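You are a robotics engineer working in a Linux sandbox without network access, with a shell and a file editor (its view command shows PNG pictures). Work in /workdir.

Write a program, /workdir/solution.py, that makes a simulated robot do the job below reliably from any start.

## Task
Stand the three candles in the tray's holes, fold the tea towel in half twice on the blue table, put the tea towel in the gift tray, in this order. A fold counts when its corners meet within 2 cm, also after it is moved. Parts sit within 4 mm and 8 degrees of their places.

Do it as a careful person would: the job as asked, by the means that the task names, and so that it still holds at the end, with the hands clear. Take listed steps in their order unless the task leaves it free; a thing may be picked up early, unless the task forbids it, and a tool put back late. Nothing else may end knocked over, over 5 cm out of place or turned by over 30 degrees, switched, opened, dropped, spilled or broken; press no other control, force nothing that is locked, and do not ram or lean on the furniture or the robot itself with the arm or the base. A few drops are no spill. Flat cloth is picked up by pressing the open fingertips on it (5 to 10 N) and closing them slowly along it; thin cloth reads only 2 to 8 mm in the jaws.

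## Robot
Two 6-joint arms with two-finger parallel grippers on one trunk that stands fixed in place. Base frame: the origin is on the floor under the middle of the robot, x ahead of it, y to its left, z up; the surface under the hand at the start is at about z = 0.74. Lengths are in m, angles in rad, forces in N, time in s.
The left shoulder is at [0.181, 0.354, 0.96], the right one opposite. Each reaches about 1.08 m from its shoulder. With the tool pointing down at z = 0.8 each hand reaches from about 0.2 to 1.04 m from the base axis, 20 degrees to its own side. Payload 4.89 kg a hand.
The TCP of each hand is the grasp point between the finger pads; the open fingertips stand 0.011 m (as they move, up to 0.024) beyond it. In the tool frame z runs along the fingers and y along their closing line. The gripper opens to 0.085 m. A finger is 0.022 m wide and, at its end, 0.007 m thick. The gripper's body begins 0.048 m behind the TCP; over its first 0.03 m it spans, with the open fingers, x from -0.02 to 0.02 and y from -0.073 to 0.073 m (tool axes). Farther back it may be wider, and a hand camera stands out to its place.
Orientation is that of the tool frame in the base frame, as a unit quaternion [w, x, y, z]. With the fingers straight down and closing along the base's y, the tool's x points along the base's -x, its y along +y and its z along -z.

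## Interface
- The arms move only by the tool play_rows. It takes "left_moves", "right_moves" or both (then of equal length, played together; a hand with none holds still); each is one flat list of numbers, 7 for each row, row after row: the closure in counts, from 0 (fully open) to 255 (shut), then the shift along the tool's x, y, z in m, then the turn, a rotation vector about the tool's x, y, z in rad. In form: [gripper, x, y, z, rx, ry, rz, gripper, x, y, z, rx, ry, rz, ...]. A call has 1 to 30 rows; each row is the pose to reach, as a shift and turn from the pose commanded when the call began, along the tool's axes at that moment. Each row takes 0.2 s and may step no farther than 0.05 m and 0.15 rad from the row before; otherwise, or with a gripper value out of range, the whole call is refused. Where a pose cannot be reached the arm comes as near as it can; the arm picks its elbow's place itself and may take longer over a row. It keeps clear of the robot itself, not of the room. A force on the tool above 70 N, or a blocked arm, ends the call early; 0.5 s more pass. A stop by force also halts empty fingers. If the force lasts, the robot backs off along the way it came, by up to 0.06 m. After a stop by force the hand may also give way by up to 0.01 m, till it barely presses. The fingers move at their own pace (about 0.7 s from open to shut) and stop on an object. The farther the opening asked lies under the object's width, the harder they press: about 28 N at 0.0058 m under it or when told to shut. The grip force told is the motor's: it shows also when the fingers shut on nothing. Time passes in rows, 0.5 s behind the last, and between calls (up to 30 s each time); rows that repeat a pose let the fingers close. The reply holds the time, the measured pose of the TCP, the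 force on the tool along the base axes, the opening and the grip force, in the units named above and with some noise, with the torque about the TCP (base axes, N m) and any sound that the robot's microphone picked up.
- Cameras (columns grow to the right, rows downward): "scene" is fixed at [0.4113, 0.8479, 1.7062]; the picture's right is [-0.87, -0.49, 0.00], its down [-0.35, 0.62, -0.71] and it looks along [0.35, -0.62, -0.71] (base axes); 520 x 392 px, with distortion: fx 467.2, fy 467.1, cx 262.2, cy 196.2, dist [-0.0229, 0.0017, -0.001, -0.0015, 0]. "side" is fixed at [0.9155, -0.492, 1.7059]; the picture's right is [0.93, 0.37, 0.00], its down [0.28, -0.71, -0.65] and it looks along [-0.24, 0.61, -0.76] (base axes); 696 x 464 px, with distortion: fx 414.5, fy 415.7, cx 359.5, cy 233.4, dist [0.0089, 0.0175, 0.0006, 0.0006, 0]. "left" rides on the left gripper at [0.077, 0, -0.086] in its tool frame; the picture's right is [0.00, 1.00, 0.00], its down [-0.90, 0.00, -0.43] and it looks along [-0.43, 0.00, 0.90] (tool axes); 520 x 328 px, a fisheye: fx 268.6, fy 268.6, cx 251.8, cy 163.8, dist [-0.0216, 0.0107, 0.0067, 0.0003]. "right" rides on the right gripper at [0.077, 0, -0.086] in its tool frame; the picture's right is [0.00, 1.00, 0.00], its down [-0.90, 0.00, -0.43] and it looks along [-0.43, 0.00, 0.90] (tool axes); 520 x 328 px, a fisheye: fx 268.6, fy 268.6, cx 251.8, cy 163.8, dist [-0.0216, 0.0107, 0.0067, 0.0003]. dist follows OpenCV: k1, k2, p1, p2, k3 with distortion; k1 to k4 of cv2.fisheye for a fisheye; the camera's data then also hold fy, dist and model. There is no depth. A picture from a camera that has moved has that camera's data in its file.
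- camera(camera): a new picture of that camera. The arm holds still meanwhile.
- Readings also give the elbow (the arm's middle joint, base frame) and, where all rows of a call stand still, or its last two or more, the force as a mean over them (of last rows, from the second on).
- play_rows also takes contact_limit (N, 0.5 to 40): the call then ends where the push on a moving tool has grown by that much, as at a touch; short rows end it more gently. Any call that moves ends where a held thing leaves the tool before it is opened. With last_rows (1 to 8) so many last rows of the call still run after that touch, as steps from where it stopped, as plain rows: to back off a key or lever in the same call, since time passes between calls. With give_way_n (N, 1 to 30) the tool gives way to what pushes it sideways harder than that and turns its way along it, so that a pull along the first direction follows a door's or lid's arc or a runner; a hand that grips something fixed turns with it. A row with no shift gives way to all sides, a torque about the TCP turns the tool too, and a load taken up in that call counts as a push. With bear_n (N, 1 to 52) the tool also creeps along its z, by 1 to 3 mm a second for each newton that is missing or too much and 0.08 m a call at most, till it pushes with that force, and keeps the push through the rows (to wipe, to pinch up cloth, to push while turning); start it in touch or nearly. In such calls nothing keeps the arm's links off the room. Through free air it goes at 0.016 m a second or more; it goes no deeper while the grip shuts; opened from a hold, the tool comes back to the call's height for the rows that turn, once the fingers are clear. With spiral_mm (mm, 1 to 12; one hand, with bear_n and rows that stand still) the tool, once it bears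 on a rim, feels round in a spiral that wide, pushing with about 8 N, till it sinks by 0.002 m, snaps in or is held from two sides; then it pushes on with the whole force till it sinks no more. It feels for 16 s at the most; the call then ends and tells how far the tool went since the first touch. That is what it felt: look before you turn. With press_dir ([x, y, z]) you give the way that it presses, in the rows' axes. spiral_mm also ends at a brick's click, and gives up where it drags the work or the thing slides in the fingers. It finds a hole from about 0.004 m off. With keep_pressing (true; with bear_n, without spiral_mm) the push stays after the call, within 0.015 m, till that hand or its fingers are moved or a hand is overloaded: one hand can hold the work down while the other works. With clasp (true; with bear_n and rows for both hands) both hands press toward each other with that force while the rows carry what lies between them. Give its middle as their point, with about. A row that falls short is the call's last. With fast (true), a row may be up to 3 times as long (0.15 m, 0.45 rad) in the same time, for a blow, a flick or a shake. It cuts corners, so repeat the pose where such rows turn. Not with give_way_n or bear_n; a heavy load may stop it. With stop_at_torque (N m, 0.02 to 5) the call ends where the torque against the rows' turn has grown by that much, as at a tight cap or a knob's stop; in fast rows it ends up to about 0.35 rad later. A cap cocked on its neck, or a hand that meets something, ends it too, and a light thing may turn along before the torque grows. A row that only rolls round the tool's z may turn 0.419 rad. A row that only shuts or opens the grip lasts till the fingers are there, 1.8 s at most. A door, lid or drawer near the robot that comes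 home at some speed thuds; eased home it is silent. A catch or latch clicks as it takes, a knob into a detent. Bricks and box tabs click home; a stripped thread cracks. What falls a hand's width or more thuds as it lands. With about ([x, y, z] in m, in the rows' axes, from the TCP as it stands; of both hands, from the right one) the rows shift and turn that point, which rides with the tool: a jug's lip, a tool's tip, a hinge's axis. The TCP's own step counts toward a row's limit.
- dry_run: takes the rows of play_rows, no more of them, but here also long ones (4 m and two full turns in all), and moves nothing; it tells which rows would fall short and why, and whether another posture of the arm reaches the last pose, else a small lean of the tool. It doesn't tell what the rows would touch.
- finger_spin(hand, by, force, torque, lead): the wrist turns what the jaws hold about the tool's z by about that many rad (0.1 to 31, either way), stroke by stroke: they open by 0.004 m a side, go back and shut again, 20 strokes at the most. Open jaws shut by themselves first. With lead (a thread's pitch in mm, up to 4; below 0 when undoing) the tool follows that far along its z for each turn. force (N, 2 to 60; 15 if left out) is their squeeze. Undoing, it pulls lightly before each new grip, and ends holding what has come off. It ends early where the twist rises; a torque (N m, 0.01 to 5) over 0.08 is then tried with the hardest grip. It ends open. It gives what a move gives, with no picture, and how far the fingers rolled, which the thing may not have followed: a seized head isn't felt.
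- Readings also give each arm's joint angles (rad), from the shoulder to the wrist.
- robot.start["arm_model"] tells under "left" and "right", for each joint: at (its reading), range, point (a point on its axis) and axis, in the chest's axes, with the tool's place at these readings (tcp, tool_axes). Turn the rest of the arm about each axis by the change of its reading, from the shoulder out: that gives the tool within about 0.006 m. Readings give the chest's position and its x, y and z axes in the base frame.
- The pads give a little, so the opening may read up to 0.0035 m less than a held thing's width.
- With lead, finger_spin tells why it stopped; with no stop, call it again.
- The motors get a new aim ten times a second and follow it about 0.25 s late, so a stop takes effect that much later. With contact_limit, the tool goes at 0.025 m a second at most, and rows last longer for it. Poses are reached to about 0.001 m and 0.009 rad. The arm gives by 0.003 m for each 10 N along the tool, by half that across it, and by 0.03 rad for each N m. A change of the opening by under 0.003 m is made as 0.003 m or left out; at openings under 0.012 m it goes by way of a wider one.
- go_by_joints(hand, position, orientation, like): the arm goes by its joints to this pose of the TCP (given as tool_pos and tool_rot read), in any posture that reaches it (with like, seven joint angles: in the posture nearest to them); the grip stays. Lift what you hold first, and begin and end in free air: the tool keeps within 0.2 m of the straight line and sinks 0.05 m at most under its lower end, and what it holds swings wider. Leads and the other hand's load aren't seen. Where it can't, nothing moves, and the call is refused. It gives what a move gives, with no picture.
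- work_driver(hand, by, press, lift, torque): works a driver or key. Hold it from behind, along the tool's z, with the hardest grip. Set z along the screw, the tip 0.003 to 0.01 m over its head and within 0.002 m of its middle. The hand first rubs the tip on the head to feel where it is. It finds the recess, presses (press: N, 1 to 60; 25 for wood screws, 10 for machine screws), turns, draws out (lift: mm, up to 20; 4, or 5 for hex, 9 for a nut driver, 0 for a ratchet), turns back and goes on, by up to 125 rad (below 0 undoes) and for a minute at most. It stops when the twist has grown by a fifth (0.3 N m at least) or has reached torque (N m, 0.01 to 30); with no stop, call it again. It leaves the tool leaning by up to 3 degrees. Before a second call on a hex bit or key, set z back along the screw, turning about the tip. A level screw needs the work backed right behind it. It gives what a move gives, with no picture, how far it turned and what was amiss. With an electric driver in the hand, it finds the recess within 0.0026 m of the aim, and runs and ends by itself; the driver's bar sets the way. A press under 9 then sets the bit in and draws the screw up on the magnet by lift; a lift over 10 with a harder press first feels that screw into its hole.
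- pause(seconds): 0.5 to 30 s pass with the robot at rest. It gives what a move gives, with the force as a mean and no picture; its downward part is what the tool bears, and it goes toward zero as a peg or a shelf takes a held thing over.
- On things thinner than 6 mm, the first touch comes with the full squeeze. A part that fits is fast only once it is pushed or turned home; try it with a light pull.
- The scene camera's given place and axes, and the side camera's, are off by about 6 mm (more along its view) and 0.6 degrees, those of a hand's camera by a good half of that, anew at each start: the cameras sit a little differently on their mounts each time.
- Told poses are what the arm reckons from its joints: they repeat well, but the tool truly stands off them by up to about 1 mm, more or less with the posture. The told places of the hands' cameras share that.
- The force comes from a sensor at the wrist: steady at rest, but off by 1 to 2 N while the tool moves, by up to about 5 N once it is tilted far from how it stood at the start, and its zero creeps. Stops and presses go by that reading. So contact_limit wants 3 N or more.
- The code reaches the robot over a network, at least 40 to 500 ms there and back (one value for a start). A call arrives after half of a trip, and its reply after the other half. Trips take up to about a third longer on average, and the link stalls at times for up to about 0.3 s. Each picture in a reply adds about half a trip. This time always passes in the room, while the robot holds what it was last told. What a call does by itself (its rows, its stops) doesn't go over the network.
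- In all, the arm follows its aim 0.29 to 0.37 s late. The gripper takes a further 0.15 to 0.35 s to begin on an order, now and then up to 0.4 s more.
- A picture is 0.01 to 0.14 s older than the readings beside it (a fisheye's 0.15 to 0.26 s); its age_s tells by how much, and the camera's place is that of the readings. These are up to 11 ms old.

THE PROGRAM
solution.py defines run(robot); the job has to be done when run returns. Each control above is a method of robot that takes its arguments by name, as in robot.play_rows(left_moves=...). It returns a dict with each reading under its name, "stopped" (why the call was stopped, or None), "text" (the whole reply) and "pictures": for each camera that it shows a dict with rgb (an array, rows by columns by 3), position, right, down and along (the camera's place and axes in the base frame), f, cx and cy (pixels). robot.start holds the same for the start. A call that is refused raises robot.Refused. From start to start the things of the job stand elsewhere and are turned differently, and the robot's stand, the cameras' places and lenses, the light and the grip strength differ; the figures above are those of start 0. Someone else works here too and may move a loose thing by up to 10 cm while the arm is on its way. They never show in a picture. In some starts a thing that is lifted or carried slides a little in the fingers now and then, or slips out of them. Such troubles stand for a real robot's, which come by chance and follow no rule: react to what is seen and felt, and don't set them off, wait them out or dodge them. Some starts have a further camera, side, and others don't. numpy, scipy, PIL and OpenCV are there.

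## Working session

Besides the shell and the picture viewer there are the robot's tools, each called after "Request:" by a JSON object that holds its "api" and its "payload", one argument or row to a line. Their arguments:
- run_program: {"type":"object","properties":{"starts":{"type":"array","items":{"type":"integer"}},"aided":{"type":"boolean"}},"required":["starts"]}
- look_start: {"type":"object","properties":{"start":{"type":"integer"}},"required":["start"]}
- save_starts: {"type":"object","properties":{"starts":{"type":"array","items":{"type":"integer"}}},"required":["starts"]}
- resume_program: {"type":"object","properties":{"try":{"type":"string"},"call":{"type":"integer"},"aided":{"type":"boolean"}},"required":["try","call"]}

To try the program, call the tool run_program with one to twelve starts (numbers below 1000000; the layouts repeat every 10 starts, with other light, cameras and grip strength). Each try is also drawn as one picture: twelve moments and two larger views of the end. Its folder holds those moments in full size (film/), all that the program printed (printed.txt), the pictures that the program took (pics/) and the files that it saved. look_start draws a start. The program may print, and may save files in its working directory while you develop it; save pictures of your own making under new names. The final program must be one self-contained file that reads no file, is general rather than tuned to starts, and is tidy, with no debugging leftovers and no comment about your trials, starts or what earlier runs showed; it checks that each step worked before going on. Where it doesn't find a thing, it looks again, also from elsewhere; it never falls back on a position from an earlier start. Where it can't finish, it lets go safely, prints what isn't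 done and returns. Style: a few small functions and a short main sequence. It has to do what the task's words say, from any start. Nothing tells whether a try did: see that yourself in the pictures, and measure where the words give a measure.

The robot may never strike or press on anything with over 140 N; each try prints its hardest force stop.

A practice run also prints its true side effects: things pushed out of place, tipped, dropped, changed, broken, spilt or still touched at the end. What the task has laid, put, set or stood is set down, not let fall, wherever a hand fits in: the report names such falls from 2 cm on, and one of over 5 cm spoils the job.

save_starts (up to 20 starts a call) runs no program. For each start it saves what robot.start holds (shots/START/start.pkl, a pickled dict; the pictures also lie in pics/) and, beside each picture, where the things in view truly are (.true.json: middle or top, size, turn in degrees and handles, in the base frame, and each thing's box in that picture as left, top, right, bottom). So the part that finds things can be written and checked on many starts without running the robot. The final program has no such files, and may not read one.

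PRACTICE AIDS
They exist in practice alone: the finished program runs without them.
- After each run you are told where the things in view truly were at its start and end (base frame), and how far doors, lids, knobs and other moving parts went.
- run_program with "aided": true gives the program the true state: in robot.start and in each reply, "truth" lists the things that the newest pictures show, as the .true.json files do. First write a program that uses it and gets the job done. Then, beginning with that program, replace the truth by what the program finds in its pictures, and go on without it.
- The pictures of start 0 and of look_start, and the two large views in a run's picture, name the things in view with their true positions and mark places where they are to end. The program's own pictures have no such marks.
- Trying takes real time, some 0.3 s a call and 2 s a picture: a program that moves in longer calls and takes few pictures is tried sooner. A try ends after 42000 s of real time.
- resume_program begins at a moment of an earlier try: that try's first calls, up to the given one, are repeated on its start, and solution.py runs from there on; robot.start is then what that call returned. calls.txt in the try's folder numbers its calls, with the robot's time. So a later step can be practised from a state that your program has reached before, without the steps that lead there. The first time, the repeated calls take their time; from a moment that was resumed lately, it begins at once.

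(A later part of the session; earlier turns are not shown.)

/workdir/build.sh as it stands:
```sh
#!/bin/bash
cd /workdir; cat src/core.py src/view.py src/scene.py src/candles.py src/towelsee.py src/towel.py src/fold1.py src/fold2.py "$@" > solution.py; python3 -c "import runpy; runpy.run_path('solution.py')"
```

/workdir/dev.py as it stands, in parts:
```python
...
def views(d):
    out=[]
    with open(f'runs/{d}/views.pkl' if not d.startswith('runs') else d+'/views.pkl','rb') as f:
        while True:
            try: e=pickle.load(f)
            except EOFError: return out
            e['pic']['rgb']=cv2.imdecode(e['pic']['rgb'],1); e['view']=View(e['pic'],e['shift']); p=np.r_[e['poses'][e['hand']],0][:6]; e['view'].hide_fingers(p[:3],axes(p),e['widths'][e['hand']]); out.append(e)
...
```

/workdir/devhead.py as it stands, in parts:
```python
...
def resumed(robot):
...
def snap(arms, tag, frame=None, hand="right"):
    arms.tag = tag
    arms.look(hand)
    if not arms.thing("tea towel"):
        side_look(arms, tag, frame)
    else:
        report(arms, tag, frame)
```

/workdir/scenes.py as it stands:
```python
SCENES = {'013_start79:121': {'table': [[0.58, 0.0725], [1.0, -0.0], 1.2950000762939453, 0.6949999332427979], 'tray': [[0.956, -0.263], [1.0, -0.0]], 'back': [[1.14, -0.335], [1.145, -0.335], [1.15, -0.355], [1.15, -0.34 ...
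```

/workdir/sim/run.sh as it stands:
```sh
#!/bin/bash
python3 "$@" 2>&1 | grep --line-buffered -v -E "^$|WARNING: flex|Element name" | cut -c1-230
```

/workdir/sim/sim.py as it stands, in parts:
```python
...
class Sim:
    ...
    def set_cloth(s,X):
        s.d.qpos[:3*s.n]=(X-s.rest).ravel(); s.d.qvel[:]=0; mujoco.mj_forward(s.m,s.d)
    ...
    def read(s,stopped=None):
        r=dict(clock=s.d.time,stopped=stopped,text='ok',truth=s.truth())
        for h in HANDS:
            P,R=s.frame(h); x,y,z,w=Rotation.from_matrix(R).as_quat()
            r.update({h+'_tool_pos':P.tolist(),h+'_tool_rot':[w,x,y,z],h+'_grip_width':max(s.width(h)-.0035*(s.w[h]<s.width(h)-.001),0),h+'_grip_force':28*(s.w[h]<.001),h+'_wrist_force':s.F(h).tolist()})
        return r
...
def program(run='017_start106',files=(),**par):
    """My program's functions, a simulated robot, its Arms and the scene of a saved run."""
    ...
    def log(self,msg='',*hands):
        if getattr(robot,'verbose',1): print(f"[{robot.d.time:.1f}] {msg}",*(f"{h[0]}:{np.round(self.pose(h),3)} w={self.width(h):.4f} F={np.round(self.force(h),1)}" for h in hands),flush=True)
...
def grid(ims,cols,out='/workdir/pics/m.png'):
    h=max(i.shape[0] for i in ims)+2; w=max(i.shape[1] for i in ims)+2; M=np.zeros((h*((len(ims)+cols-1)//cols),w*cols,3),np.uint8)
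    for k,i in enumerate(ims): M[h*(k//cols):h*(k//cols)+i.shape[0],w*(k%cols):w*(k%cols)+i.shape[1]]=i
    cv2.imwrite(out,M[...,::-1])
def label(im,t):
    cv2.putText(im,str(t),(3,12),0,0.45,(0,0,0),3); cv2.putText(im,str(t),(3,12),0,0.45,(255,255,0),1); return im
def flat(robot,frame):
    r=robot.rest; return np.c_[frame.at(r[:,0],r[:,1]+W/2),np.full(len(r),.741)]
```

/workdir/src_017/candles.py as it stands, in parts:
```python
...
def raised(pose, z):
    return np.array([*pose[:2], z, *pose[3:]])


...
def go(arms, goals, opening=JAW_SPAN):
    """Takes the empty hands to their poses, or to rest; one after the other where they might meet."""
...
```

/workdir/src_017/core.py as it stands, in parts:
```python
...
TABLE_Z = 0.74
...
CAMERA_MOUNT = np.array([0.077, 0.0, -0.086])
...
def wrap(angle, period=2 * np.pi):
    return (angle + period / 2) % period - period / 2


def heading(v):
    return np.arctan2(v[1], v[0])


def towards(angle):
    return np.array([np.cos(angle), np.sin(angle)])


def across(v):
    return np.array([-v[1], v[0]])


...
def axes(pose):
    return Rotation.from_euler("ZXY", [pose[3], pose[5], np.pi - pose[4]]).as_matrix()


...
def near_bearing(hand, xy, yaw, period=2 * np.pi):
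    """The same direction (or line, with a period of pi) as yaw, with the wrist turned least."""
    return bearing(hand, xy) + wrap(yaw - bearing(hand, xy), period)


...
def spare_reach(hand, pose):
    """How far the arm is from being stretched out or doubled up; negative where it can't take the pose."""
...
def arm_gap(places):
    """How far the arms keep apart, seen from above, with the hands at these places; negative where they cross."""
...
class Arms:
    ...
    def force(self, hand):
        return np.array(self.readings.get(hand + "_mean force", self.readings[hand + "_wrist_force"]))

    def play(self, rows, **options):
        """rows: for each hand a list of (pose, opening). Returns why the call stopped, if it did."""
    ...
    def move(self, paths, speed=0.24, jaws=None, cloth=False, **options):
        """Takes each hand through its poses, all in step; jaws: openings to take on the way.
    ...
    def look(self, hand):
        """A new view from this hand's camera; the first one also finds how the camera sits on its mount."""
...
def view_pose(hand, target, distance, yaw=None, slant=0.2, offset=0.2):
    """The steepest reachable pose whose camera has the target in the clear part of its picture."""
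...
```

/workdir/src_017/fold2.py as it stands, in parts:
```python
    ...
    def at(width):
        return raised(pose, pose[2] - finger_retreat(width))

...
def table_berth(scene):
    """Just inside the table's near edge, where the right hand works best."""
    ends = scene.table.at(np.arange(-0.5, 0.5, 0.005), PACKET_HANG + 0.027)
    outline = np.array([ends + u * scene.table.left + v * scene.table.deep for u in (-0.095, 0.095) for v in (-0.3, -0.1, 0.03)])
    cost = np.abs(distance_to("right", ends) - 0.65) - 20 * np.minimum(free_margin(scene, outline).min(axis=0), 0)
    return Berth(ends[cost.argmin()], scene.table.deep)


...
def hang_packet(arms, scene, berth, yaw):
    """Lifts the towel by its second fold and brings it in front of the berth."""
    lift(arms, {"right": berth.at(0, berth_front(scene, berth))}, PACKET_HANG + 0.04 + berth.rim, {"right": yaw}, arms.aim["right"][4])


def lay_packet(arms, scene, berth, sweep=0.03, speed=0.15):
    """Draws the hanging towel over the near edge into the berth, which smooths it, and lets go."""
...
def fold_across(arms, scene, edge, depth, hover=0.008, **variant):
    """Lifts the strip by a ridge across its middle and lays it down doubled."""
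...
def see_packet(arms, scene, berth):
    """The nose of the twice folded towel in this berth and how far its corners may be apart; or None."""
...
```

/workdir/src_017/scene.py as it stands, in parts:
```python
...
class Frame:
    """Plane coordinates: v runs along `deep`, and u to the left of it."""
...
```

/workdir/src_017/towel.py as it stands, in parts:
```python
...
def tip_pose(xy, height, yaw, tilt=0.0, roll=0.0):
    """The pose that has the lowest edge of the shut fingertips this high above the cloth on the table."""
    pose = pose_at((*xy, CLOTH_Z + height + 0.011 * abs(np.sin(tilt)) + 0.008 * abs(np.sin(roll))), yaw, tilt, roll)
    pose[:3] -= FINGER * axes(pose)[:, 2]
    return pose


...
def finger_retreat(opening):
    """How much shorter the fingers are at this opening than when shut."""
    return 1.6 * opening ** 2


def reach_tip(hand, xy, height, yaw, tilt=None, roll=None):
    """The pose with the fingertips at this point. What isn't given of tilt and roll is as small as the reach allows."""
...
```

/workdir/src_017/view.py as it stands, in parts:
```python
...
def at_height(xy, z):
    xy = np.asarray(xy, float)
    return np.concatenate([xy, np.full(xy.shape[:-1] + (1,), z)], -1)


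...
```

View /workdir/pics/m.png

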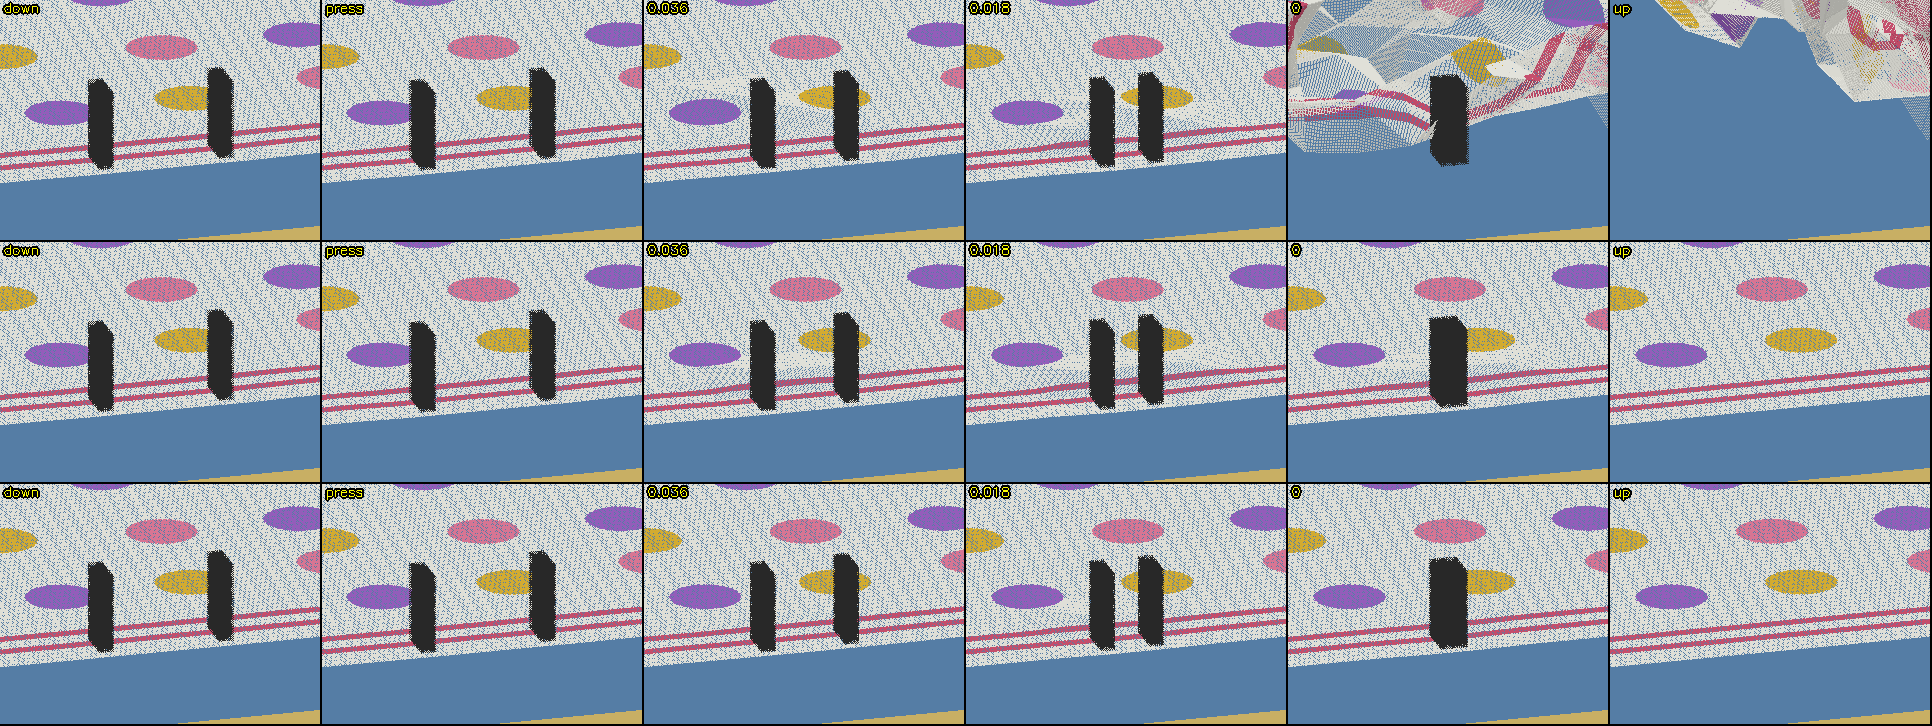

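```bash
cd /workdir; grep -n -A22 "def scoop" exp_013.py; for d in runs/013_*; do grep -h -E "scoop|nose" $d/log.txt | sed "s/^/${d:9} /; s/\[[0-9]*s clk/[/" | cut -c1-200; done | head -50; ls runs/016_start76; cat runs/016_start76/log.txt | cut -c1-200 | tail -40
```

```text
56:def scoop(arms, hand, nose, inward, opening=0.06, depth=0.045):
57-    pose = crease_grip(hand, nose + (depth - opening / 2) * inward, across(inward))
58-    press_on(arms, {hand: tip_pose(fingertips(pose), 0, pose[3], pose[4], 0.06 * np.sign(across(towards(pose[3])) @ inward))}, opening)
59-    widths, start = np.linspace(opening, 0, 9), arms.aim[hand]
60-    shifts = np.r_[0, 0, (opening - widths[1:]) / 2]
61-    arms.play({hand: [(start + np.r_[s * inward, 0, 0, 0, 0], w) for s, w in zip(shifts, np.r_[widths[1:], 0, 0])]}, bear_n=7)
62-    arms.log(f"scooped {np.linalg.norm(fingertips(pose) - nose - (depth - opening / 2) * inward):.3f}" + arms.text()[:100], hand)
63-
64-
65-PACKET_HANG = 0.214
66-
67-
68-def fold_across(arms, scene, edge, width, sweep, shift):
69-    hand = "right"
70-    pose = crease_grip(hand, edge.at(0, width - 0.02), edge.deep)
71-    pinch(arms, {hand: pose}, 0.075)
72-    arms.move({hand: [within_reach(hand, raised(pose, pose[2] + rise)) for rise in (0.035, 0.012)]}, speed=0.1, cloth=True)
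73-    arms.grip({hand: 0.04})
74-    arms.move({hand: [within_reach(hand, raised(pose, pose[2] + 0.05))]})
75-    side_look(arms, "ridge", edge)
76-    arms.tag = "ridge"; arms.look(hand)
77-    pose = reach_tip(hand, edge.at(0, width / 2 - shift), 0, pose[3], roll=0)
78-    clasp(arms, hand, pose, 0.07, 0.005)
start74 #249 [ 508.9] scooped 0.036 r:[ 0.915 -0.082  0.777  1.609  0.549  0.063] w=0.0000 F=[0.8 0.2 1.8]
start74 #250 [ 508.9] == scooped: [[-86, -122, 5], [-81, -116, 0], [-84, -119, 2], [-83, -122, 4]] open 0.26 top 0.758 pairs [3, 4, 5, 5, 7, 9]
start75 #208 [ 466.6] scooped 0.000 r:[ 0.838 -0.073  0.768  1.588  0.     0.051] w=0.0104 F=[ 2.8 -0.1  6.3]
start75 #209 [ 466.6] == scooped: [[-91, -101, 3], [-78, -96, 0], [-83, -100, 1], [7, -104, 8]] open 0.23 top 0.779 pairs [6, 8, 14, 86, 90, 98]
start76 #153 [ 332.7] scooped 0.000 r:[ 0.833 -0.166  0.768  1.527  0.003  0.052] w=0.0071 F=[ 2.4 -0.4  6.5]
start76 #154 [ 332.7] == scooped: [[-73, -130, 4], [-69, -107, 0], [-73, -126, 0], [-64, -128, 4]] open 0.22 top 0.781 pairs [6, 9, 10, 20, 22, 25]
start78 #199 [ 435.3] scooped 0.016 r:[0.89  0.014 0.767 1.594 0.552 0.051] w=0.0135 F=[2.9 0.  6.9]
start78 #200 [ 435.3] == scooped: [[-90, -144, 0], [-94, -103, 1], [-90, -101, 0], [-95, -125, 1]] open 0.25 top 0.773 pairs [5, 19, 22, 25, 41, 43]
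start79 #152 [ 334.9] scooped 0.000 r:[0.852 0.029 0.768 1.567 0.201 0.049] w=0.0075 F=[ 1.6 -0.4  6.7]
start79 #153 [ 334.9] == scooped: [[-75, -127, 3], [-91, -119, 8], [-90, -120, 0], [-75, -123, 11]] open 0.24 top 0.769 pairs [8, 9, 17, 17, 19, 19]
start80 #187 [ 398.5] scooped 0.000 r:[0.871 0.045 0.768 1.529 0.403 0.055] w=0.0068 F=[4.5 0.7 7.9]
start80 #188 [ 398.5] == scooped: [[-98, -107, 0], [-82, -96, 0], [-87, -96, 1], [-76, -133, 1]] open 0.25 top 0.77 pairs [5, 16, 20, 34, 38, 39]
start82 #230 [ 510.1] scooped 0.000 r:[ 0.842 -0.067  0.767  1.582  0.     0.051] w=0.0080 F=[2.5 0.7 6.3]
start82 #231 [ 510.1] == scooped: [[-85, -118, 1], [-82, -111, 2], [-90, -112, 0], [-84, -119, 5]] open 0.23 top 0.773 pairs [4, 8, 8, 8, 9, 10]
start90 #173 [ 426.2] scooped 0.000 r:[0.873 0.062 0.768 1.498 0.446 0.057] w=0.0035 F=[ 3.9 -0.5  7.3]
start90 #174 [ 426.2] == scooped: [[-82, -103, 9], [-84, -106, 0], [-77, -129, 1], [-81, -101, 3]] open 0.23 top 0.778 pairs [6, 6, 10, 23, 27, 28]
calls.txt
film
film.png
log.txt
pics
printed.txt
scene.pkl
solution.py
views.pkl
#0 [0s clk 275.6] resumed 013_start76:122
#4 [39s clk 285.5] pinched 0.055 r:[ 0.77  -0.012  0.766 -0.006  0.004  0.002] w=0.0036 F=[ 0.2 -0.4  9. ]
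#8 [63s clk 289.4] == ridge: [[240, 27, 1], [-234, 50, 3], [-242, 53, 0], [234, 32, 0]] open 0.48 top 0.764 pairs [8, 9, 468, 474, 476, 483]
#10 [79s clk 293.6] clasped 0.04 r:[ 0.703 -0.011  0.774 -0.008 -0.002 -0.   ] w=0.0032 F=[ 0.5 -0.3  0. ]
#11 [81s clk 293.6] == clasp: [[236, 25, 1], [-233, 49, 3], [-241, 53, 0], [231, 30, 0]] open 0.47 top 0.768 pairs [7, 9, 464, 469, 472, 478]
#12 [114s clk 298.1] lifted r:[ 0.508 -0.208  1.034  1.578 -0.008  0.003] w=0.0032 F=[ 0.7  0.2 -0.4]
#13 [146s clk 301.9] laid r:[ 0.835 -0.206  0.778  1.571  0.007  0.004] w=0.0032 F=[-2.8 -0.9  9.2]
#17 [180s clk 309.6] packet lengths [262, 259, 256] widths [184, 186, 192]
#17 [180s clk 309.6] == box: [[-87, -246, 0], [-66, -241, 0], [-74, -246, 2], [-60, -253, 5]] open 0.27 top 0.761 pairs [9, 13, 14, 16, 21, 29]
#19 [196s clk 316.2] down -0.0004 reach 0.096 r:[ 0.848 -0.206  0.762  1.585  0.002  0.064] w=0.0524 F=[ 0.3 -0.5  1.1]
#20 [231s clk 319.4] scooped r:[ 0.818 -0.206  0.774  1.589 -0.001 -0.136] w=0.0048 F=[ 1.8 -1.  10. ]
#21 [235s clk 319.4] == scooped: [[-89, -235, 0], [-69, -229, 0], [-77, -235, 2], [-63, -241, 5]] open 0.25 top 0.781 pairs [10, 12, 14, 16, 21, 27]
#22 [284s clk 323.7] lifted r:[ 0.532 -0.465  1.069  1.574  0.     0.011] w=0.0043 F=[ 1.  -0.6 -0.7]
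#23 [289s clk 323.7] == hung3: [[-63, -327, 78], [-52, -295, 71], [-45, -313, 66], [-36, -330, 70]] open 0.06 top 1.063 pairs [20, 20, 26, 28, 35, 38]
#24 [367s clk 329.3] laid r:[ 0.873 -0.465  0.781  1.574 -0.004  0.001] w=0.0048 F=[-1.7 -1.9  7.6]
#28 [425s clk 337.1] == tray 0.06: [[-79, -210, 7], [-74, -212, 5], [-76, -213, 7], [-62, -212, 10]] open 0.26 top 0.767 pairs [3, 4, 6, 13, 14, 17]
```

```bash
cd /workdir; sed -n 79,171p exp_013.py | grep -n -B3 -A14 "scoop(" | head -50; for s in 74 75 76 78 79 80 82 90; do grep -B2 -A7 -E "\] scooped" runs/013_start$s/log.txt | grep -v "== scooped" | sed "s/^/$s /; s/\[[0-9]*s clk/[/" | cut -c1-175 | grep -E "==|lifted|laid"; done
```

```text
36-    box = Frame(middle, along * np.sign(along @ lane.deep))
37-    arms.log(f"packet {length:.3f} {width:.3f} lengths {[round(1000 * (cloth.extent(box.at(u, 0), box.deep) + cloth.extent(box.at(u, 0), -box.deep))) for u in (-0.06, 0, 0.06)]} widths {[round(1000 * (cloth.extent(box.at(0, v), box.left) + cloth.extent(box.at(0, v), -box.left))) for v in (-0.09, 0, 0.09)]}")
38-    report(arms, "box", box)
39:    scoop(arms, "right", box.at(0, cloth.extent(middle, box.deep)), -box.deep)
40-    side_look(arms, "scooped", box)
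41-    pose = arms.aim["right"]
42-    yaw = pose[3] + wrap(scene.tray.yaw - box.yaw)
43-    pose = lay_in_tray(arms, scene, yaw, pose[4], sweeps[0])
44-    go(arms, {"right": raised(pose, pose[2] + 0.06)}, 0.05)
45-    clasp(arms, "right", pose, 0.05, 0.0)
46-    side_look(arms, "again", scene.tray)
47-    arms.move({"right": [reach_tip("right", scene.tray.at(0, v), h, yaw, pose[4]) for v, h in ((-0.1, 0.05), (-0.16, 0.16), (-0.22, 0.3))]}, 0.15, cloth=True)
48-    lay_in_tray(arms, scene, yaw, pose[4], sweeps[1])
49-
50-
51-def run(robot):
52-    arms = Arms(robot)
53-    rng = np.random.default_rng(int(abs(robot.start["pictures"]["scene"]["position"][0]) * 1e4))
74 #246 [ 500.3] == box: [[-86, -122, 5], [-81, -116, 0], [-84, -119, 2], [-83, -122, 4]] open 0.26 top 0.758 pairs [3, 4, 5, 5, 7, 9]
74 #251 [ 513.4] lifted r:[ 0.623 -0.376  1.07   1.562  0.553 -0.004] w=0.0000 F=[ 0.7 -0.3  1.2]
74 #252 [ 513.4] == hung3: [[212, -208, 5], [217, -202, 0], [214, -205, 2], [215, -208, 4]] open 0.26 top 0.758 pairs [3, 4, 5, 5, 7, 9]
74 #253 [ 516.3] laid r:[ 0.625 -0.377  0.878  1.577  0.546 -0.   ] w=0.0000 F=[ 0.9 -0.4  1.2]
74 #254 [ 516.3] == low3: [[212, -208, 5], [217, -202, 0], [214, -205, 2], [215, -208, 4]] open 0.26 top 0.758 pairs [3, 4, 5, 5, 7, 9]
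74 #255 [ 520.5] laid r:[ 0.955 -0.376  0.78   1.576  0.547  0.002] w=0.0000 F=[ 0.7 -0.1  0.9]
74 #256 [ 520.5] == laid3: [[212, -208, 5], [217, -202, 0], [214, -205, 2], [215, -208, 4]] open 0.26 top 0.758 pairs [3, 4, 5, 5, 7, 9]
75 #205 [ 456.1] == box: [[-92, -106, 3], [-80, -102, 0], [-85, -104, 1], [6, -112, 9]] open 0.26 top 0.775 pairs [5, 7, 13, 86, 91, 98]
75 #210 [ 470.5] lifted r:[ 0.521 -0.362  1.068  1.572 -0.004  0.001] w=0.0040 F=[ 0.3  0.4 -0.7]
75 #211 [ 470.5] == hung3: [[-73, -341, 109], [-65, -285, 86], [-83, -301, 96], [-14, -364, 92]] open 0.07 top 1.07 pairs [26, 43, 61, 66, 94, 94]
75 #212 [ 473.2] laid r:[ 0.519 -0.361  0.826  1.564  0.001  0.001] w=0.0040 F=[-0.1  0.6 -0.6]
75 #213 [ 473.2] == low3: [[-65, -338, -133], [-49, -283, -157], [-74, -302, -148], [-12, -372, -149]] open 0.07 top 0.827 pairs [33, 40, 62, 65, 94, 97]
75 #214 [ 476.9] laid r:[ 0.862 -0.361  0.781  1.565  0.004  0.007] w=0.0043 F=[-3.2  0.1 11. ]
75 #215 [ 476.9] == laid3: [[-97, -198, 7], [-91, -205, 5], [-105, -192, 6], [-8, -210, 11]] open 0.25 top 0.799 pairs [9, 10, 19, 83, 90, 99]
76 #150 [ 323.3] == box: [[-83, -122, 4], [-77, -99, 0], [-82, -119, 0], [-74, -120, 4]] open 0.24 top 0.79 pairs [5, 9, 10, 21, 22, 24]
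76 #156 [ 337.9] lifted r:[ 0.524 -0.464  1.069  1.564  0.006 -0.003] w=0.0000 F=[ 0.4 -0.7 -0.3]
76 #157 [ 337.9] == hung3: [[234, -248, 4], [237, -224, 0], [234, -244, 0], [242, -245, 4]] open 0.24 top 0.791 pairs [6, 9, 9, 20, 22, 25]
76 #158 [ 340.9] laid r:[ 0.525 -0.464  0.826  1.564  0.004  0.001] w=0.0000 F=[ 0.3 -0.3 -0.2]
76 #159 [ 340.9] == low3: [[234, -248, 4], [237, -224, 0], [234, -244, 0], [242, -245, 4]] open 0.24 top 0.791 pairs [6, 9, 9, 20, 22, 25]
76 #160 [ 344.8] laid r:[ 0.86  -0.464  0.778  1.564  0.001  0.004] w=0.0000 F=[ 0.5  0.  -0.4]
78 #196 [ 426.9] == box: [[-82, -138, 0], [-87, -97, 1], [-83, -94, 0], [-87, -119, 1]] open 0.28 top 0.758 pairs [5, 20, 22, 26, 41, 44]
78 #201 [ 440.0] lifted r:[ 0.577 -0.274  1.07   1.567  0.548  0.008] w=0.0032 F=[ 0.5 -0.7  0. ]
78 #202 [ 440.0] == hung3: [[-82, -342, 81], [-86, -344, 113], [-86, -335, 100], [-83, -347, 106]] open 0.06 top 1.083 pairs [8, 14, 16, 21, 26, 32]
78 #203 [ 442.6] laid r:[ 0.575 -0.275  0.828  1.569  0.554 -0.001] w=0.0032 F=[-0.3 -1.4  0. ]
78 #204 [ 442.6] == low3: [[-81, -356, -162], [-84, -354, -130], [-86, -344, -143], [-82, -358, -138]] open 0.06 top 0.841 pairs [9, 15, 17, 23, 24, 32]
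78 #205 [ 446.0] laid r:[ 0.912 -0.275  0.782  1.569  0.556  0.003] w=0.0035 F=[-0.9 -0.8  5.8]
78 #206 [ 446.0] == laid3: [[-90, -215, 5], [-98, -181, 5], [-91, -193, 5], [-92, -199, 7]] open 0.24 top 0.8 pairs [6, 14, 16, 19, 22, 35]
79 #149 [ 325.2] == box: [[-76, -123, 3], [-92, -113, 8], [-91, -114, 0], [-75, -122, 10]] open 0.26 top 0.758 pairs [7, 8, 18, 19, 20, 20]
79 #155 [ 340.1] lifted r:[ 0.524 -0.27   1.071  1.566  0.204 -0.002] w=0.0000 F=[ 0.1  0.2 -0.5]
79 #156 [ 340.1] == hung3: [[226, -222, 3], [209, -214, 8], [211, -215, 0], [226, -218, 11]] open 0.26 top 0.764 pairs [8, 9, 17, 18, 19, 19]
79 #157 [ 343.2] laid r:[ 0.525 -0.269  0.828  1.567  0.2    0.002] w=0.0000 F=[-0.1  0.2  0.2]
79 #158 [ 343.2] == low3: [[226, -222, 3], [209, -214, 8], [211, -215, 0], [226, -218, 11]] open 0.26 top 0.764 pairs [8, 9, 17, 18, 19, 19]
79 #159 [ 347.1] laid r:[ 0.86  -0.268  0.78   1.567  0.201  0.003] w=0.0000 F=[ 0.1 -0.3  0.5]
80 #184 [ 389.4] == box: [[-92, -116, 0], [-78, -98, 0], [-83, -98, 1], [-72, -136, 1]] open 0.29 top 0.761 pairs [5, 20, 22, 28, 38, 39]
80 #189 [ 402.3] lifted r:[ 0.573 -0.223  1.068  1.571  0.399  0.   ] w=0.0068 F=[1.5 0.7 0.2]
80 #190 [ 402.3] == hung3: [[-66, -363, 90], [-29, -314, 85], [-59, -361, 99], [-45, -355, 69]] open 0.07 top 1.066 pairs [12, 31, 34, 47, 57, 62]
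80 #191 [ 404.6] laid r:[ 0.575 -0.224  0.878  1.582  0.405  0.006] w=0.0068 F=[1.2 0.6 0.2]
80 #192 [ 404.6] == low3: [[-67, -352, -101], [-28, -301, -104], [-59, -349, -92], [-45, -339, -121]] open 0.06 top 0.876 pairs [12, 32, 34, 45, 58, 64]
80 #193 [ 408.8] laid r:[ 0.908 -0.225  0.781  1.575  0.409 -0.002] w=0.0068 F=[ 1.1 -0.5  0.6]
80 #194 [ 408.8] == laid3: [[-86, -211, 5], [-50, -215, 5], [-91, -195, 5], [-64, -225, 25]] open 0.25 top 0.782 pairs [17, 26, 33, 36, 45, 46]
82 #227 [ 501.4] == box: [[-85, -121, 1], [-82, -115, 1], [-90, -115, 0], [-85, -122, 5]] open 0.24 top 0.769 pairs [4, 7, 8, 8, 9, 10]
82 #232 [ 514.8] lifted r:[ 0.526 -0.363  1.069  1.568 -0.     0.008] w=0.0036 F=[ 0.1  0.4 -0.3]
82 #233 [ 514.8] == hung3: [[-53, -338, 81], [-59, -332, 80], [-65, -326, 74], [-50, -346, 80]] open 0.06 top 1.07 pairs [9, 9, 10, 17, 18, 26]
82 #234 [ 517.5] laid r:[ 0.523 -0.363  0.825  1.559 -0.003 -0.   ] w=0.0036 F=[ 0.3  0.3 -0.1]
82 #235 [ 517.5] == low3: [[-54, -351, -163], [-60, -345, -164], [-66, -340, -170], [-51, -359, -163]] open 0.06 top 0.826 pairs [9, 9, 10, 17, 18, 25]
82 #236 [ 521.1] laid r:[ 0.863 -0.367  0.779  1.559  0.    -0.006] w=0.0036 F=[-1.   0.1  4. ]
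82 #237 [ 521.1] == laid3: [[-77, -212, 8], [-80, -211, 7], [-80, -214, 5], [-76, -212, 13]] open 0.24 top 0.779 pairs [3, 4, 5, 5, 7, 9]
90 #170 [ 415.7] == box: [[-83, -108, 9], [-84, -111, 0], [-78, -134, 0], [-83, -106, 3]] open 0.24 top 0.787 pairs [6, 6, 10, 23, 27, 28]
90 #175 [ 431.1] lifted r:[ 0.574 -0.225  1.068  1.57   0.444  0.002] w=0.0035 F=[ 1.5 -0.1  0.5]
90 #176 [ 431.1] == hung3: [[-90, -362, 114], [-61, -318, 70], [-84, -340, 68], [-75, -339, 106]] open 0.06 top 1.076 pairs [29, 32, 39, 44, 51, 69]
90 #177 [ 434.4] laid r:[ 0.576 -0.224  0.878  1.572  0.449 -0.002] w=0.0035 F=[ 0.8 -0.2  0.9]
90 #178 [ 434.4] == low3: [[-88, -353, -78], [-63, -313, -120], [-82, -329, -122], [-74, -330, -84]] open 0.06 top 0.886 pairs [25, 28, 39, 41, 50, 63]
90 #179 [ 438.8] laid r:[ 0.91  -0.223  0.78   1.572  0.451 -0.   ] w=0.0035 F=[ 1.3 -0.3  0.8]
90 #180 [ 438.8] == laid3: [[-82, -193, 13], [-64, -228, 9], [-73, -228, 21], [-75, -194, 9]] open 0.24 top 0.789 pairs [8, 15, 36, 36, 37, 40]
```

```bash
cd /workdir
cat scenes.py | cut -c1-100; python3 -c "
exec(open('scenes.py').read()); print({k:(v['clock'],v['edge']) for k,v in SCENES.items()})"; tail -25 runs/016_start76/solution.py; ls runs/013_start76 runs/013_start79; sed -n 118,124p runs/013_start76/calls.txt; grep -h "strip" runs/013_start7[69]/log.txt | cut -c1-200
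```

```text
SCENES = {'013_start79:121': {'table': [[0.58, 0.0725], [1.0, -0.0], 1.2950000762939453, 0.694999933
{'013_start79:121': (278.0, [[0.61499, 0.1855], [0.99995, 0.01]]), '013_start82:199': (458.5, [[0.61874, 0.06971], [0.99994, -0.01125]]), '013_start76:122': (274.9, [[0.61299, -0.0105], [0.99995, -0.01]]), '013_start80:156': (341.09999999999997, [[0.642, 0.195], [1.0, 0.0]]), '013_start90:142': (359.2, [[0.642, 0.198], [1.0, -0.0]]), '013_start78:168': (378.5, [[0.64997, 0.15074], [0.99999, 0.00517]])}
    lane = Lane(scene.tray.at(0, -0.083), scene.tray.deep, PACKET_HANG, {"right": 0}, True)
    front = min(-0.3, (-0.05 - scene.table.uv(lane.origin)[1]) / (lane.deep @ scene.table.deep))
    yaws, tilt = {"right": arms.aim["right"][3] + wrap(lane.yaw - nose.yaw)}, arms.aim["right"][4]
    lift(arms, {"right": lane.at(0, front)}, PACKET_HANG + 0.08, yaws, tilt)
    side_look(arms, "hung3", lane)  # dev
    lay(arms, lane, [(front, sweep), (-0.2, sweep), (-0.04, 0.04), (0, 0.012)], yaws, tilt, 0.15)
    release(arms, {"right": 0.004 * lane.deep}, 0.03)
    arms.tag = "tray"  # dev
    view, = look_at(arms, {"right": at_height(scene.tray.at(0, -0.2), TABLE_Z)}, 0.36, scene.tray.yaw, 0.0, 0.2)
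    report(arms, f"tray {sweep}", lane)  # dev


def see_packet(arms, scene, lane):
    arms.tag = "packet"
    cloth = Cloth(scene, look_at(arms, {"right": at_height(lane.at(0, -0.1), TABLE_Z)}, 0.36, lane.yaw, 0.1, 0.25))
    nose = packet_nose(cloth, lane.deep)
    arms.log(f"packet lengths {[round(1000 * (0.03 + cloth.extent(nose.at(u, -0.03), -nose.deep))) for u in (-0.06, 0, 0.06)]} widths {[round(1000 * (cloth.extent(nose.at(0, v), nose.left) + cloth.extent(nose.at(0, v), -nose.left))) for v in (-0.03, -0.12, -0.21)]}")
    report(arms, "box", nose)
    return nose

def run(robot):
    arms, scene, p = resumed(robot)
    lane = fold_across(arms, scene, Frame(*p["edge"]), 0.174)
    nose = see_packet(arms, scene, lane)
    lay_in_tray(arms, scene, nose)
runs/013_start76:
calls.txt
edge.pkl
film
film.png
log.txt
pics
printed.txt
scene.pkl
solution.py
views.pkl

runs/013_start79:
calls.txt
edge.pkl
film
film.png
log.txt
pics
printed.txt
scene.pkl
solution.py
views.pkl
118 271.2 s camera
119 271.5 s camera
120 273.7 s play_rows
121 273.9 s camera
122 274.2 s camera
123 277.7 s play_rows
124 280.2 s play_rows
#122 [1974s clk 273.7] == strip: [[248, 7, 1], [-238, 5, 3], [-247, 8, 0], [242, 14, 0]] open 0.5 top 0.752 pairs [9, 10, 480, 486, 489, 495]
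#121 [1937s clk 276.6] == strip: [[244, 8, 0], [-245, 6, 0], [-246, 5, 1], [238, 5, 6]] open 0.5 top 0.752 pairs [2, 9, 483, 484, 489, 490]
```

```bash
cd /workdir; cat > exp_r2.py <<'E'


def mom(arms):
    return np.round(arms.readings["right_moment"], 3)


def probe(arms, xy, yaw, tag):
    pose = reach_tip("right", xy, 0, yaw, roll=0)
    go(arms, {"right": raised(pose, pose[2] + 0.014)}, 0.0)
    out = []
    for h in (0.008, 0.005, 0.003, 0.0015, 0, -0.0015, -0.003):
        arms.move({"right": [raised(pose, pose[2] + h)]})
        out.append((round(1000 * (arms.pose("right")[2] - pose[2] + 0.001), 1), round(float(arms.force("right")[2]), 1)))
    arms.log(f"PROBE {tag} {out}")


def side_pose(nose):
    return view_pose("left", at_height(nose.at(0, -0.035), TABLE_Z + 0.01), 0.29, nose.yaw - np.pi / 2, 1.1, 0.15)


def side_snap(arms, tag):
    arms.tag = tag
    arms.look("left")


def deep_scoop(arms, nose, depth=0.068, thick=0.003, stages=(), force=8):
    yaw = near_bearing("right", nose.origin, heading(nose.left), np.pi)
    outwards = np.sign(across(towards(yaw)) @ nose.deep)
    tilt = reach_tip("right", nose.at(0, -0.028), 0, yaw, roll=-0.04 * outwards)[4]

    def pose(opening):
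        slope = thick / (max(opening, 0.02) + 0.007)
        tips = tip_pose(nose.at(0, opening / 2 - depth), thick / 2 - 0.008 * slope, yaw, tilt, -slope * outwards)
        return raised(tips, tips[2] - finger_retreat(opening))

    openings = np.r_[np.linspace(depth + 0.012, 0.014, 13), 0, 0, 0]
    start = pose(openings[0])
    goals = {"right": raised(start, start[2] + 0.025)}
    if stages:
        goals["left"] = side_pose(nose)
    go(arms, goals, openings[0])
    if stages:
        side_snap(arms, "side before")
    arms.move({"right": [raised(start, start[2] - 0.016)]}, contact_limit=4)
    offset = np.r_[0, 0, arms.aim["right"][2] - start[2] - 0.0018, 0, 0, 0]
    arms.move({"right": [start + offset]})
    arms.log(f"down {offset[2]:.4f} M {mom(arms)}", "right")
    rows = [(pose(w) + offset, w) for w in openings[1:]]
    for a, b in zip((0, *stages), (*stages, len(rows))):
        arms.play({"right": rows[a:b]})
        arms.log(f"stage {b} M {mom(arms)}", "right")
        if stages:
            side_snap(arms, f"side {b}")
    arms.log("scooped", "right")


def run(robot):
    arms, scene, p = resumed(robot)
    fold_across(arms, scene, Frame(*p["edge"]), 0.174)
    berth = table_berth(scene)
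    nose, _ = see_packet(arms, scene, berth)
    yaw = near_bearing("right", nose.origin, heading(nose.left), np.pi)
    probe(arms, nose.at(0, 0.05), yaw, "table")
    probe(arms, nose.at(0, -0.11), yaw, "packet")
    deep_scoop(arms, nose, stages=(3, 6, 9, 12))
    snap(arms, "scooped", nose)
    arms.move({"right": [raised(arms.aim["right"], arms.aim["right"][2] + 0.04)]}, cloth=True)
    side_snap(arms, "side up")
    arms.move({"left": [raised(arms.aim["left"], 1.0), arms.rest["left"]]})
    hang_packet(arms, scene, berth, arms.aim["right"][3] + wrap(berth.yaw - nose.yaw))
    snap(arms, "hung", berth)
    berth.origin = berth.at(0, -0.03)
    lay_packet(arms, scene, berth)
    nose, _ = see_packet(arms, scene, table_berth(scene))
    go(arms, {"left": side_pose(nose)})
    side_snap(arms, "side after")
E
./build.sh scenes.py devhead.py exp_r2.py; cd sim; cat > s4.py <<'E'
from sim import *
S,r,mk,sc=program('013_start76',files=['exp_r2.py'],it=100); globals().update({k:v for k,v in S.items() if k[0]!='_'})
nose=Frame(table_berth(sc).at(0,0.0),sc.table.deep); p=side_pose(nose); print(p,spare_reach('left',p),nose.origin, p[:3]+axes(p)@CAMERA_MOUNT)
r.set_cloth(flat(r,Frame(sc.table.at(.3,.3),sc.table.deep))); arms=mk(); S['mom']=lambda a:0
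deep_scoop(arms,nose,stages=(3,6,9,12)); print(arm_gap(arms.aim))
E
timeout 300 ./run.sh s4.py
```

```text
[ 0.799  -0.0638  0.8942 -1.5708  0.95    0.    ] 0.1303000582137891 [ 0.834  -0.2075] [0.799  0.051  0.8815]
[7.4] down -0.0036 M 0 r:[ 0.807 -0.208  0.755  1.571 -0.     0.029] w=0.0803 F=[-0.6  0.   6.6]
[8.7] stage 3 M 0 r:[ 0.801 -0.208  0.758  1.571  0.     0.032] w=0.0620 F=[11.9 -0.  11.1]
[10.1] stage 6 M 0 r:[ 0.792 -0.208  0.762  1.571  0.     0.048] w=0.0460 F=[17.5  0.  16.7]
[11.4] stage 9 M 0 r:[ 0.784 -0.208  0.764  1.571  0.     0.073] w=0.0300 F=[25.   0.  23.5]
[12.8] stage 12 M 0 r:[ 0.777 -0.208  0.765  1.571  0.     0.109] w=0.0140 F=[31.6 -0.  30.5]
[14.2] stage 15 M 0 r:[ 0.769 -0.208  0.765  1.571  0.     0.116] w=0.0000 F=[35.4 -0.  35.1]
[14.2] scooped r:[ 0.769 -0.208  0.765  1.571  0.     0.116] w=0.0000 F=[35.4 -0.  35.1]
0.14676085755138127
```

```bash
cd /workdir; python3 - <<'E'
s=open('exp_r2.py').read()
s=s.replace('''def probe(''','''def keep(arms, pose):
    arms.aim["right"], arms.commanded["right"] = pose, (pose[:3], axes(pose))


def probe(''')
s=s.replace('''pose[2] + h)]})
''','''pose[2] + h)]})
        keep(arms, raised(pose, pose[2] + h))
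''')
s=s.replace('''[start + offset]})
''','''[start + offset]})
    keep(arms, start + offset)
''')
s=s.replace('''rows[a:b]})
''','''rows[a:b]})
        keep(arms, rows[b - 1][0])
''')
open('exp_r2.py','w').write(s)
E
./build.sh scenes.py devhead.py exp_r2.py; cd sim; timeout 300 ./run.sh s4.py
```

```text
[ 0.799  -0.0638  0.8942 -1.5708  0.95    0.    ] 0.1303000582137891 [ 0.834  -0.2075] [0.799  0.051  0.8815]
[7.4] down -0.0036 M 0 r:[ 0.807 -0.208  0.755  1.571 -0.     0.029] w=0.0803 F=[-0.6  0.   6.6]
[8.7] stage 3 M 0 r:[ 0.8   -0.208  0.759  1.571 -0.     0.035] w=0.0612 F=[ 7.  -0.   6.6]
[10.1] stage 6 M 0 r:[ 0.792 -0.208  0.762  1.571 -0.     0.047] w=0.0447 F=[ 8.3 -0.   7.7]
[11.4] stage 9 M 0 r:[ 0.785 -0.208  0.764  1.571 -0.     0.071] w=0.0280 F=[ 9.5 -0.   8.8]
[12.8] stage 12 M 0 r:[ 0.777 -0.208  0.765  1.571 -0.     0.104] w=0.0115 F=[ 9.5 -0.   8.8]
[14.2] stage 15 M 0 r:[ 0.77  -0.208  0.765  1.571 -0.     0.109] w=0.0000 F=[ 6.6 -0.   6.4]
[14.2] scooped r:[ 0.77  -0.208  0.765  1.571 -0.     0.109] w=0.0000 F=[ 6.6 -0.   6.4]
0.14686295686792758
```

Request:
{"api": "resume_program", "payload": {
  "try": "013_start76",
  "call": 122,
  "aided": true
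}}

```text
start 76: the program ran to its end; ended at 377 s after 61 calls; force stops 0; side effects: none; picture: runs/018_start76/film.png
truly, at the start (base frame, m): amber candle middle [0.86, 0.249, 0.775], turned -47.0 degrees; amber candle middle [0.982, 0.296, 0.775], turned 72.0 degrees; amber candle middle [0.778, 0.225, 0.775], turned -70.0 degrees; tea towel middle [0.774, -0.097, 0.763], its own corners [[0.892, -0.006, 0.741], [0.829, -0.137, 0.741], [0.655, -0.161, 0.741], [0.755, -0.02, 0.774]], 24% lying open; blue table top [0.93, -0.13, 0.74], turned -90.0 degrees; gift tray top [0.775, -0.465, 0.745], turned -90.0 degrees
truly, at the end (base frame, m): amber candle middle [0.96, -0.465, 0.78], turned -99.0 degrees; amber candle middle [0.958, -0.391, 0.78], turned 22.0 degrees; amber candle middle [0.959, -0.538, 0.78], turned -119.0 degrees; tea towel middle [0.727, -0.203, 0.746], its own corners [[0.631, -0.23, 0.751], [0.579, -0.241, 0.741], [0.622, -0.303, 0.742], [0.625, -0.298, 0.746]], 26% lying open; blue table top [0.93, -0.13, 0.74], turned -90.0 degrees; gift tray top [0.775, -0.465, 0.745], turned -90.0 degrees; gift tray middle [0.815, -0.465, 0.76], turned -90.0 degrees
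```

```bash
cd /workdir; cut -c1-230 runs/018_start76/log.txt; cat > t29.py <<'E'
exec(open('dev2.py').read())
ims=[]
for d in sys.argv[1:]:
  for e in views(d):
    t=e['tag']; r=e['view'].rgb
    if t.startswith('side'): ims.append(label(cv2.resize(r[135:265,150:350],None,fx=2.3,fy=2.3,interpolation=cv2.INTER_CUBIC),t))
    elif t in('scooped','hung','clasp'): ims.append(label(cv2.resize(r[130:328,100:405],None,fx=1.5,fy=1.5,interpolation=cv2.INTER_CUBIC),t))
    elif t in('packet','tray'): ims.append(label(cv2.resize(r[10:240,80:435],None,fx=1.29,fy=1.29,interpolation=cv2.INTER_CUBIC),t))
grid(ims,4)
E
python3 t29.py 018_start76
```

```text
#0 [0s clk 275.6] resumed 013_start76:122
#4 [68s clk 285.5] pinched 0.055 r:[ 0.77  -0.012  0.766 -0.008  0.004  0.002] w=0.0036 F=[ 0.2 -0.4  9.1]
#8 [110s clk 289.4] == ridge: [[240, 27, 1], [-234, 50, 3], [-242, 54, 0], [234, 32, 0]] open 0.48 top 0.764 pairs [8, 9, 468, 474, 476, 483]
#10 [135s clk 293.6] clasped 0.04 r:[ 0.703 -0.011  0.774 -0.016 -0.002 -0.   ] w=0.0032 F=[ 0.6 -0.1 -0.2]
#11 [138s clk 293.6] == clasp: [[237, 26, 1], [-232, 49, 3], [-241, 53, 0], [232, 31, 0]] open 0.47 top 0.768 pairs [7, 10, 464, 469, 473, 479]
#12 [185s clk 298.3] lifted r:[ 0.52  -0.205  1.034  1.568 -0.     0.003] w=0.0032 F=[ 0.9 -0.7  0.1]
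#13 [231s clk 303.1] laid r:[ 0.834 -0.209  0.779  1.568 -0.003 -0.003] w=0.0032 F=[-0.7 -0.2  4. ]
#17 [261s clk 309.6] PACKET lengths [257, 256, 253] widths [183, 190, 194]
#17 [261s clk 309.6] == packet: [[-82, -245, 0], [-61, -242, 0], [-70, -244, 2], [-56, -251, 6]] open 0.27 top 0.761 pairs [9, 12, 13, 17, 21, 28]
#25 [288s clk 321.6] PROBE table [(np.float64(9.2), 0.0), (np.float64(6.1), -0.2), (np.float64(4.2), 0.2), (np.float64(2.3), 0.1), (np.float64(1.1), -0.2), (np.float64(-0.6), 0.1), (np.float64(-0.6), 2.6)]
#33 [339s clk 331.8] PROBE packet [(np.float64(8.8), 0.1), (np.float64(5.9), -0.2), (np.float64(3.9), 0.6), (np.float64(2.9), 2.0), (np.float64(2.6), 4.2), (np.float64(2.4), 6.4), (np.float64(2.5), 8.9)]
#37 [377s clk 340.1] down -0.0039 M [0.01 0.24 0.  ] r:[ 0.827 -0.209  0.754  1.61   0.002  0.032] w=0.0804 F=[ 0.5 -0.4  3.7]
#38 [388s clk 341.6] stage 3 M [-0.02  0.12  0.01] r:[ 0.821 -0.208  0.759  1.61   0.002  0.035] w=0.0644 F=[ 2.1 -0.2  5.5]
#40 [402s clk 343.4] stage 6 M [ 0.02  0.27 -0.03] r:[ 0.813 -0.209  0.763  1.612  0.005  0.052] w=0.0456 F=[ 1.7 -0.3  9.6]
#42 [424s clk 345.2] stage 9 M [-0.01  0.19 -0.01] r:[ 0.806 -0.209  0.765  1.609 -0.003  0.072] w=0.0300 F=[2.7 0.6 7.6]
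#44 [464s clk 347.9] stage 12 M [0.01 0.13 0.  ] r:[ 0.798 -0.209  0.766  1.608  0.001  0.106] w=0.0153 F=[2.3 0.4 7.6]
#46 [500s clk 350.4] stage 15 M [ 0.03  0.21 -0.04] r:[ 0.791 -0.21   0.766  1.613 -0.001  0.102] w=0.0104 F=[ 3.8 -0.4  7.9]
#47 [505s clk 350.4] scooped r:[ 0.791 -0.21   0.766  1.613 -0.001  0.102] w=0.0104 F=[ 3.8 -0.4  7.9]
#48 [512s clk 350.4] == scooped: [[-86, -248, 0], [-65, -245, 0], [-73, -247, 1], [-60, -255, 6]] open 0.22 top 0.773 pairs [8, 13, 13, 16, 21, 28]
#52 [615s clk 359.8] lifted r:[ 0.52  -0.207  1.033  1.568 -0.     0.003] w=0.0092 F=[ 0.9 -0.5 -0.8]
#53 [619s clk 359.8] == hung: [[-68, -372, 102], [-5, -258, 43], [-68, -273, 77], [-73, -307, 81]] open 0.08 top 1.039 pairs [35, 68, 73, 92, 102, 143]
#54 [668s clk 365.0] laid r:[ 0.804 -0.207  0.779  1.568  0.003  0.   ] w=0.0092 F=[-0.7 -0.5 -0.8]
#58 [704s clk 371.7] PACKET lengths [238, 244, 249] widths [176, 190, 197]
#58 [704s clk 371.7] == packet: [[-47, -200, 10], [-63, -251, 0], [-120, -202, 1], [-115, -199, 5]] open 0.26 top 0.782 pairs [7, 54, 68, 73, 74, 75]
```

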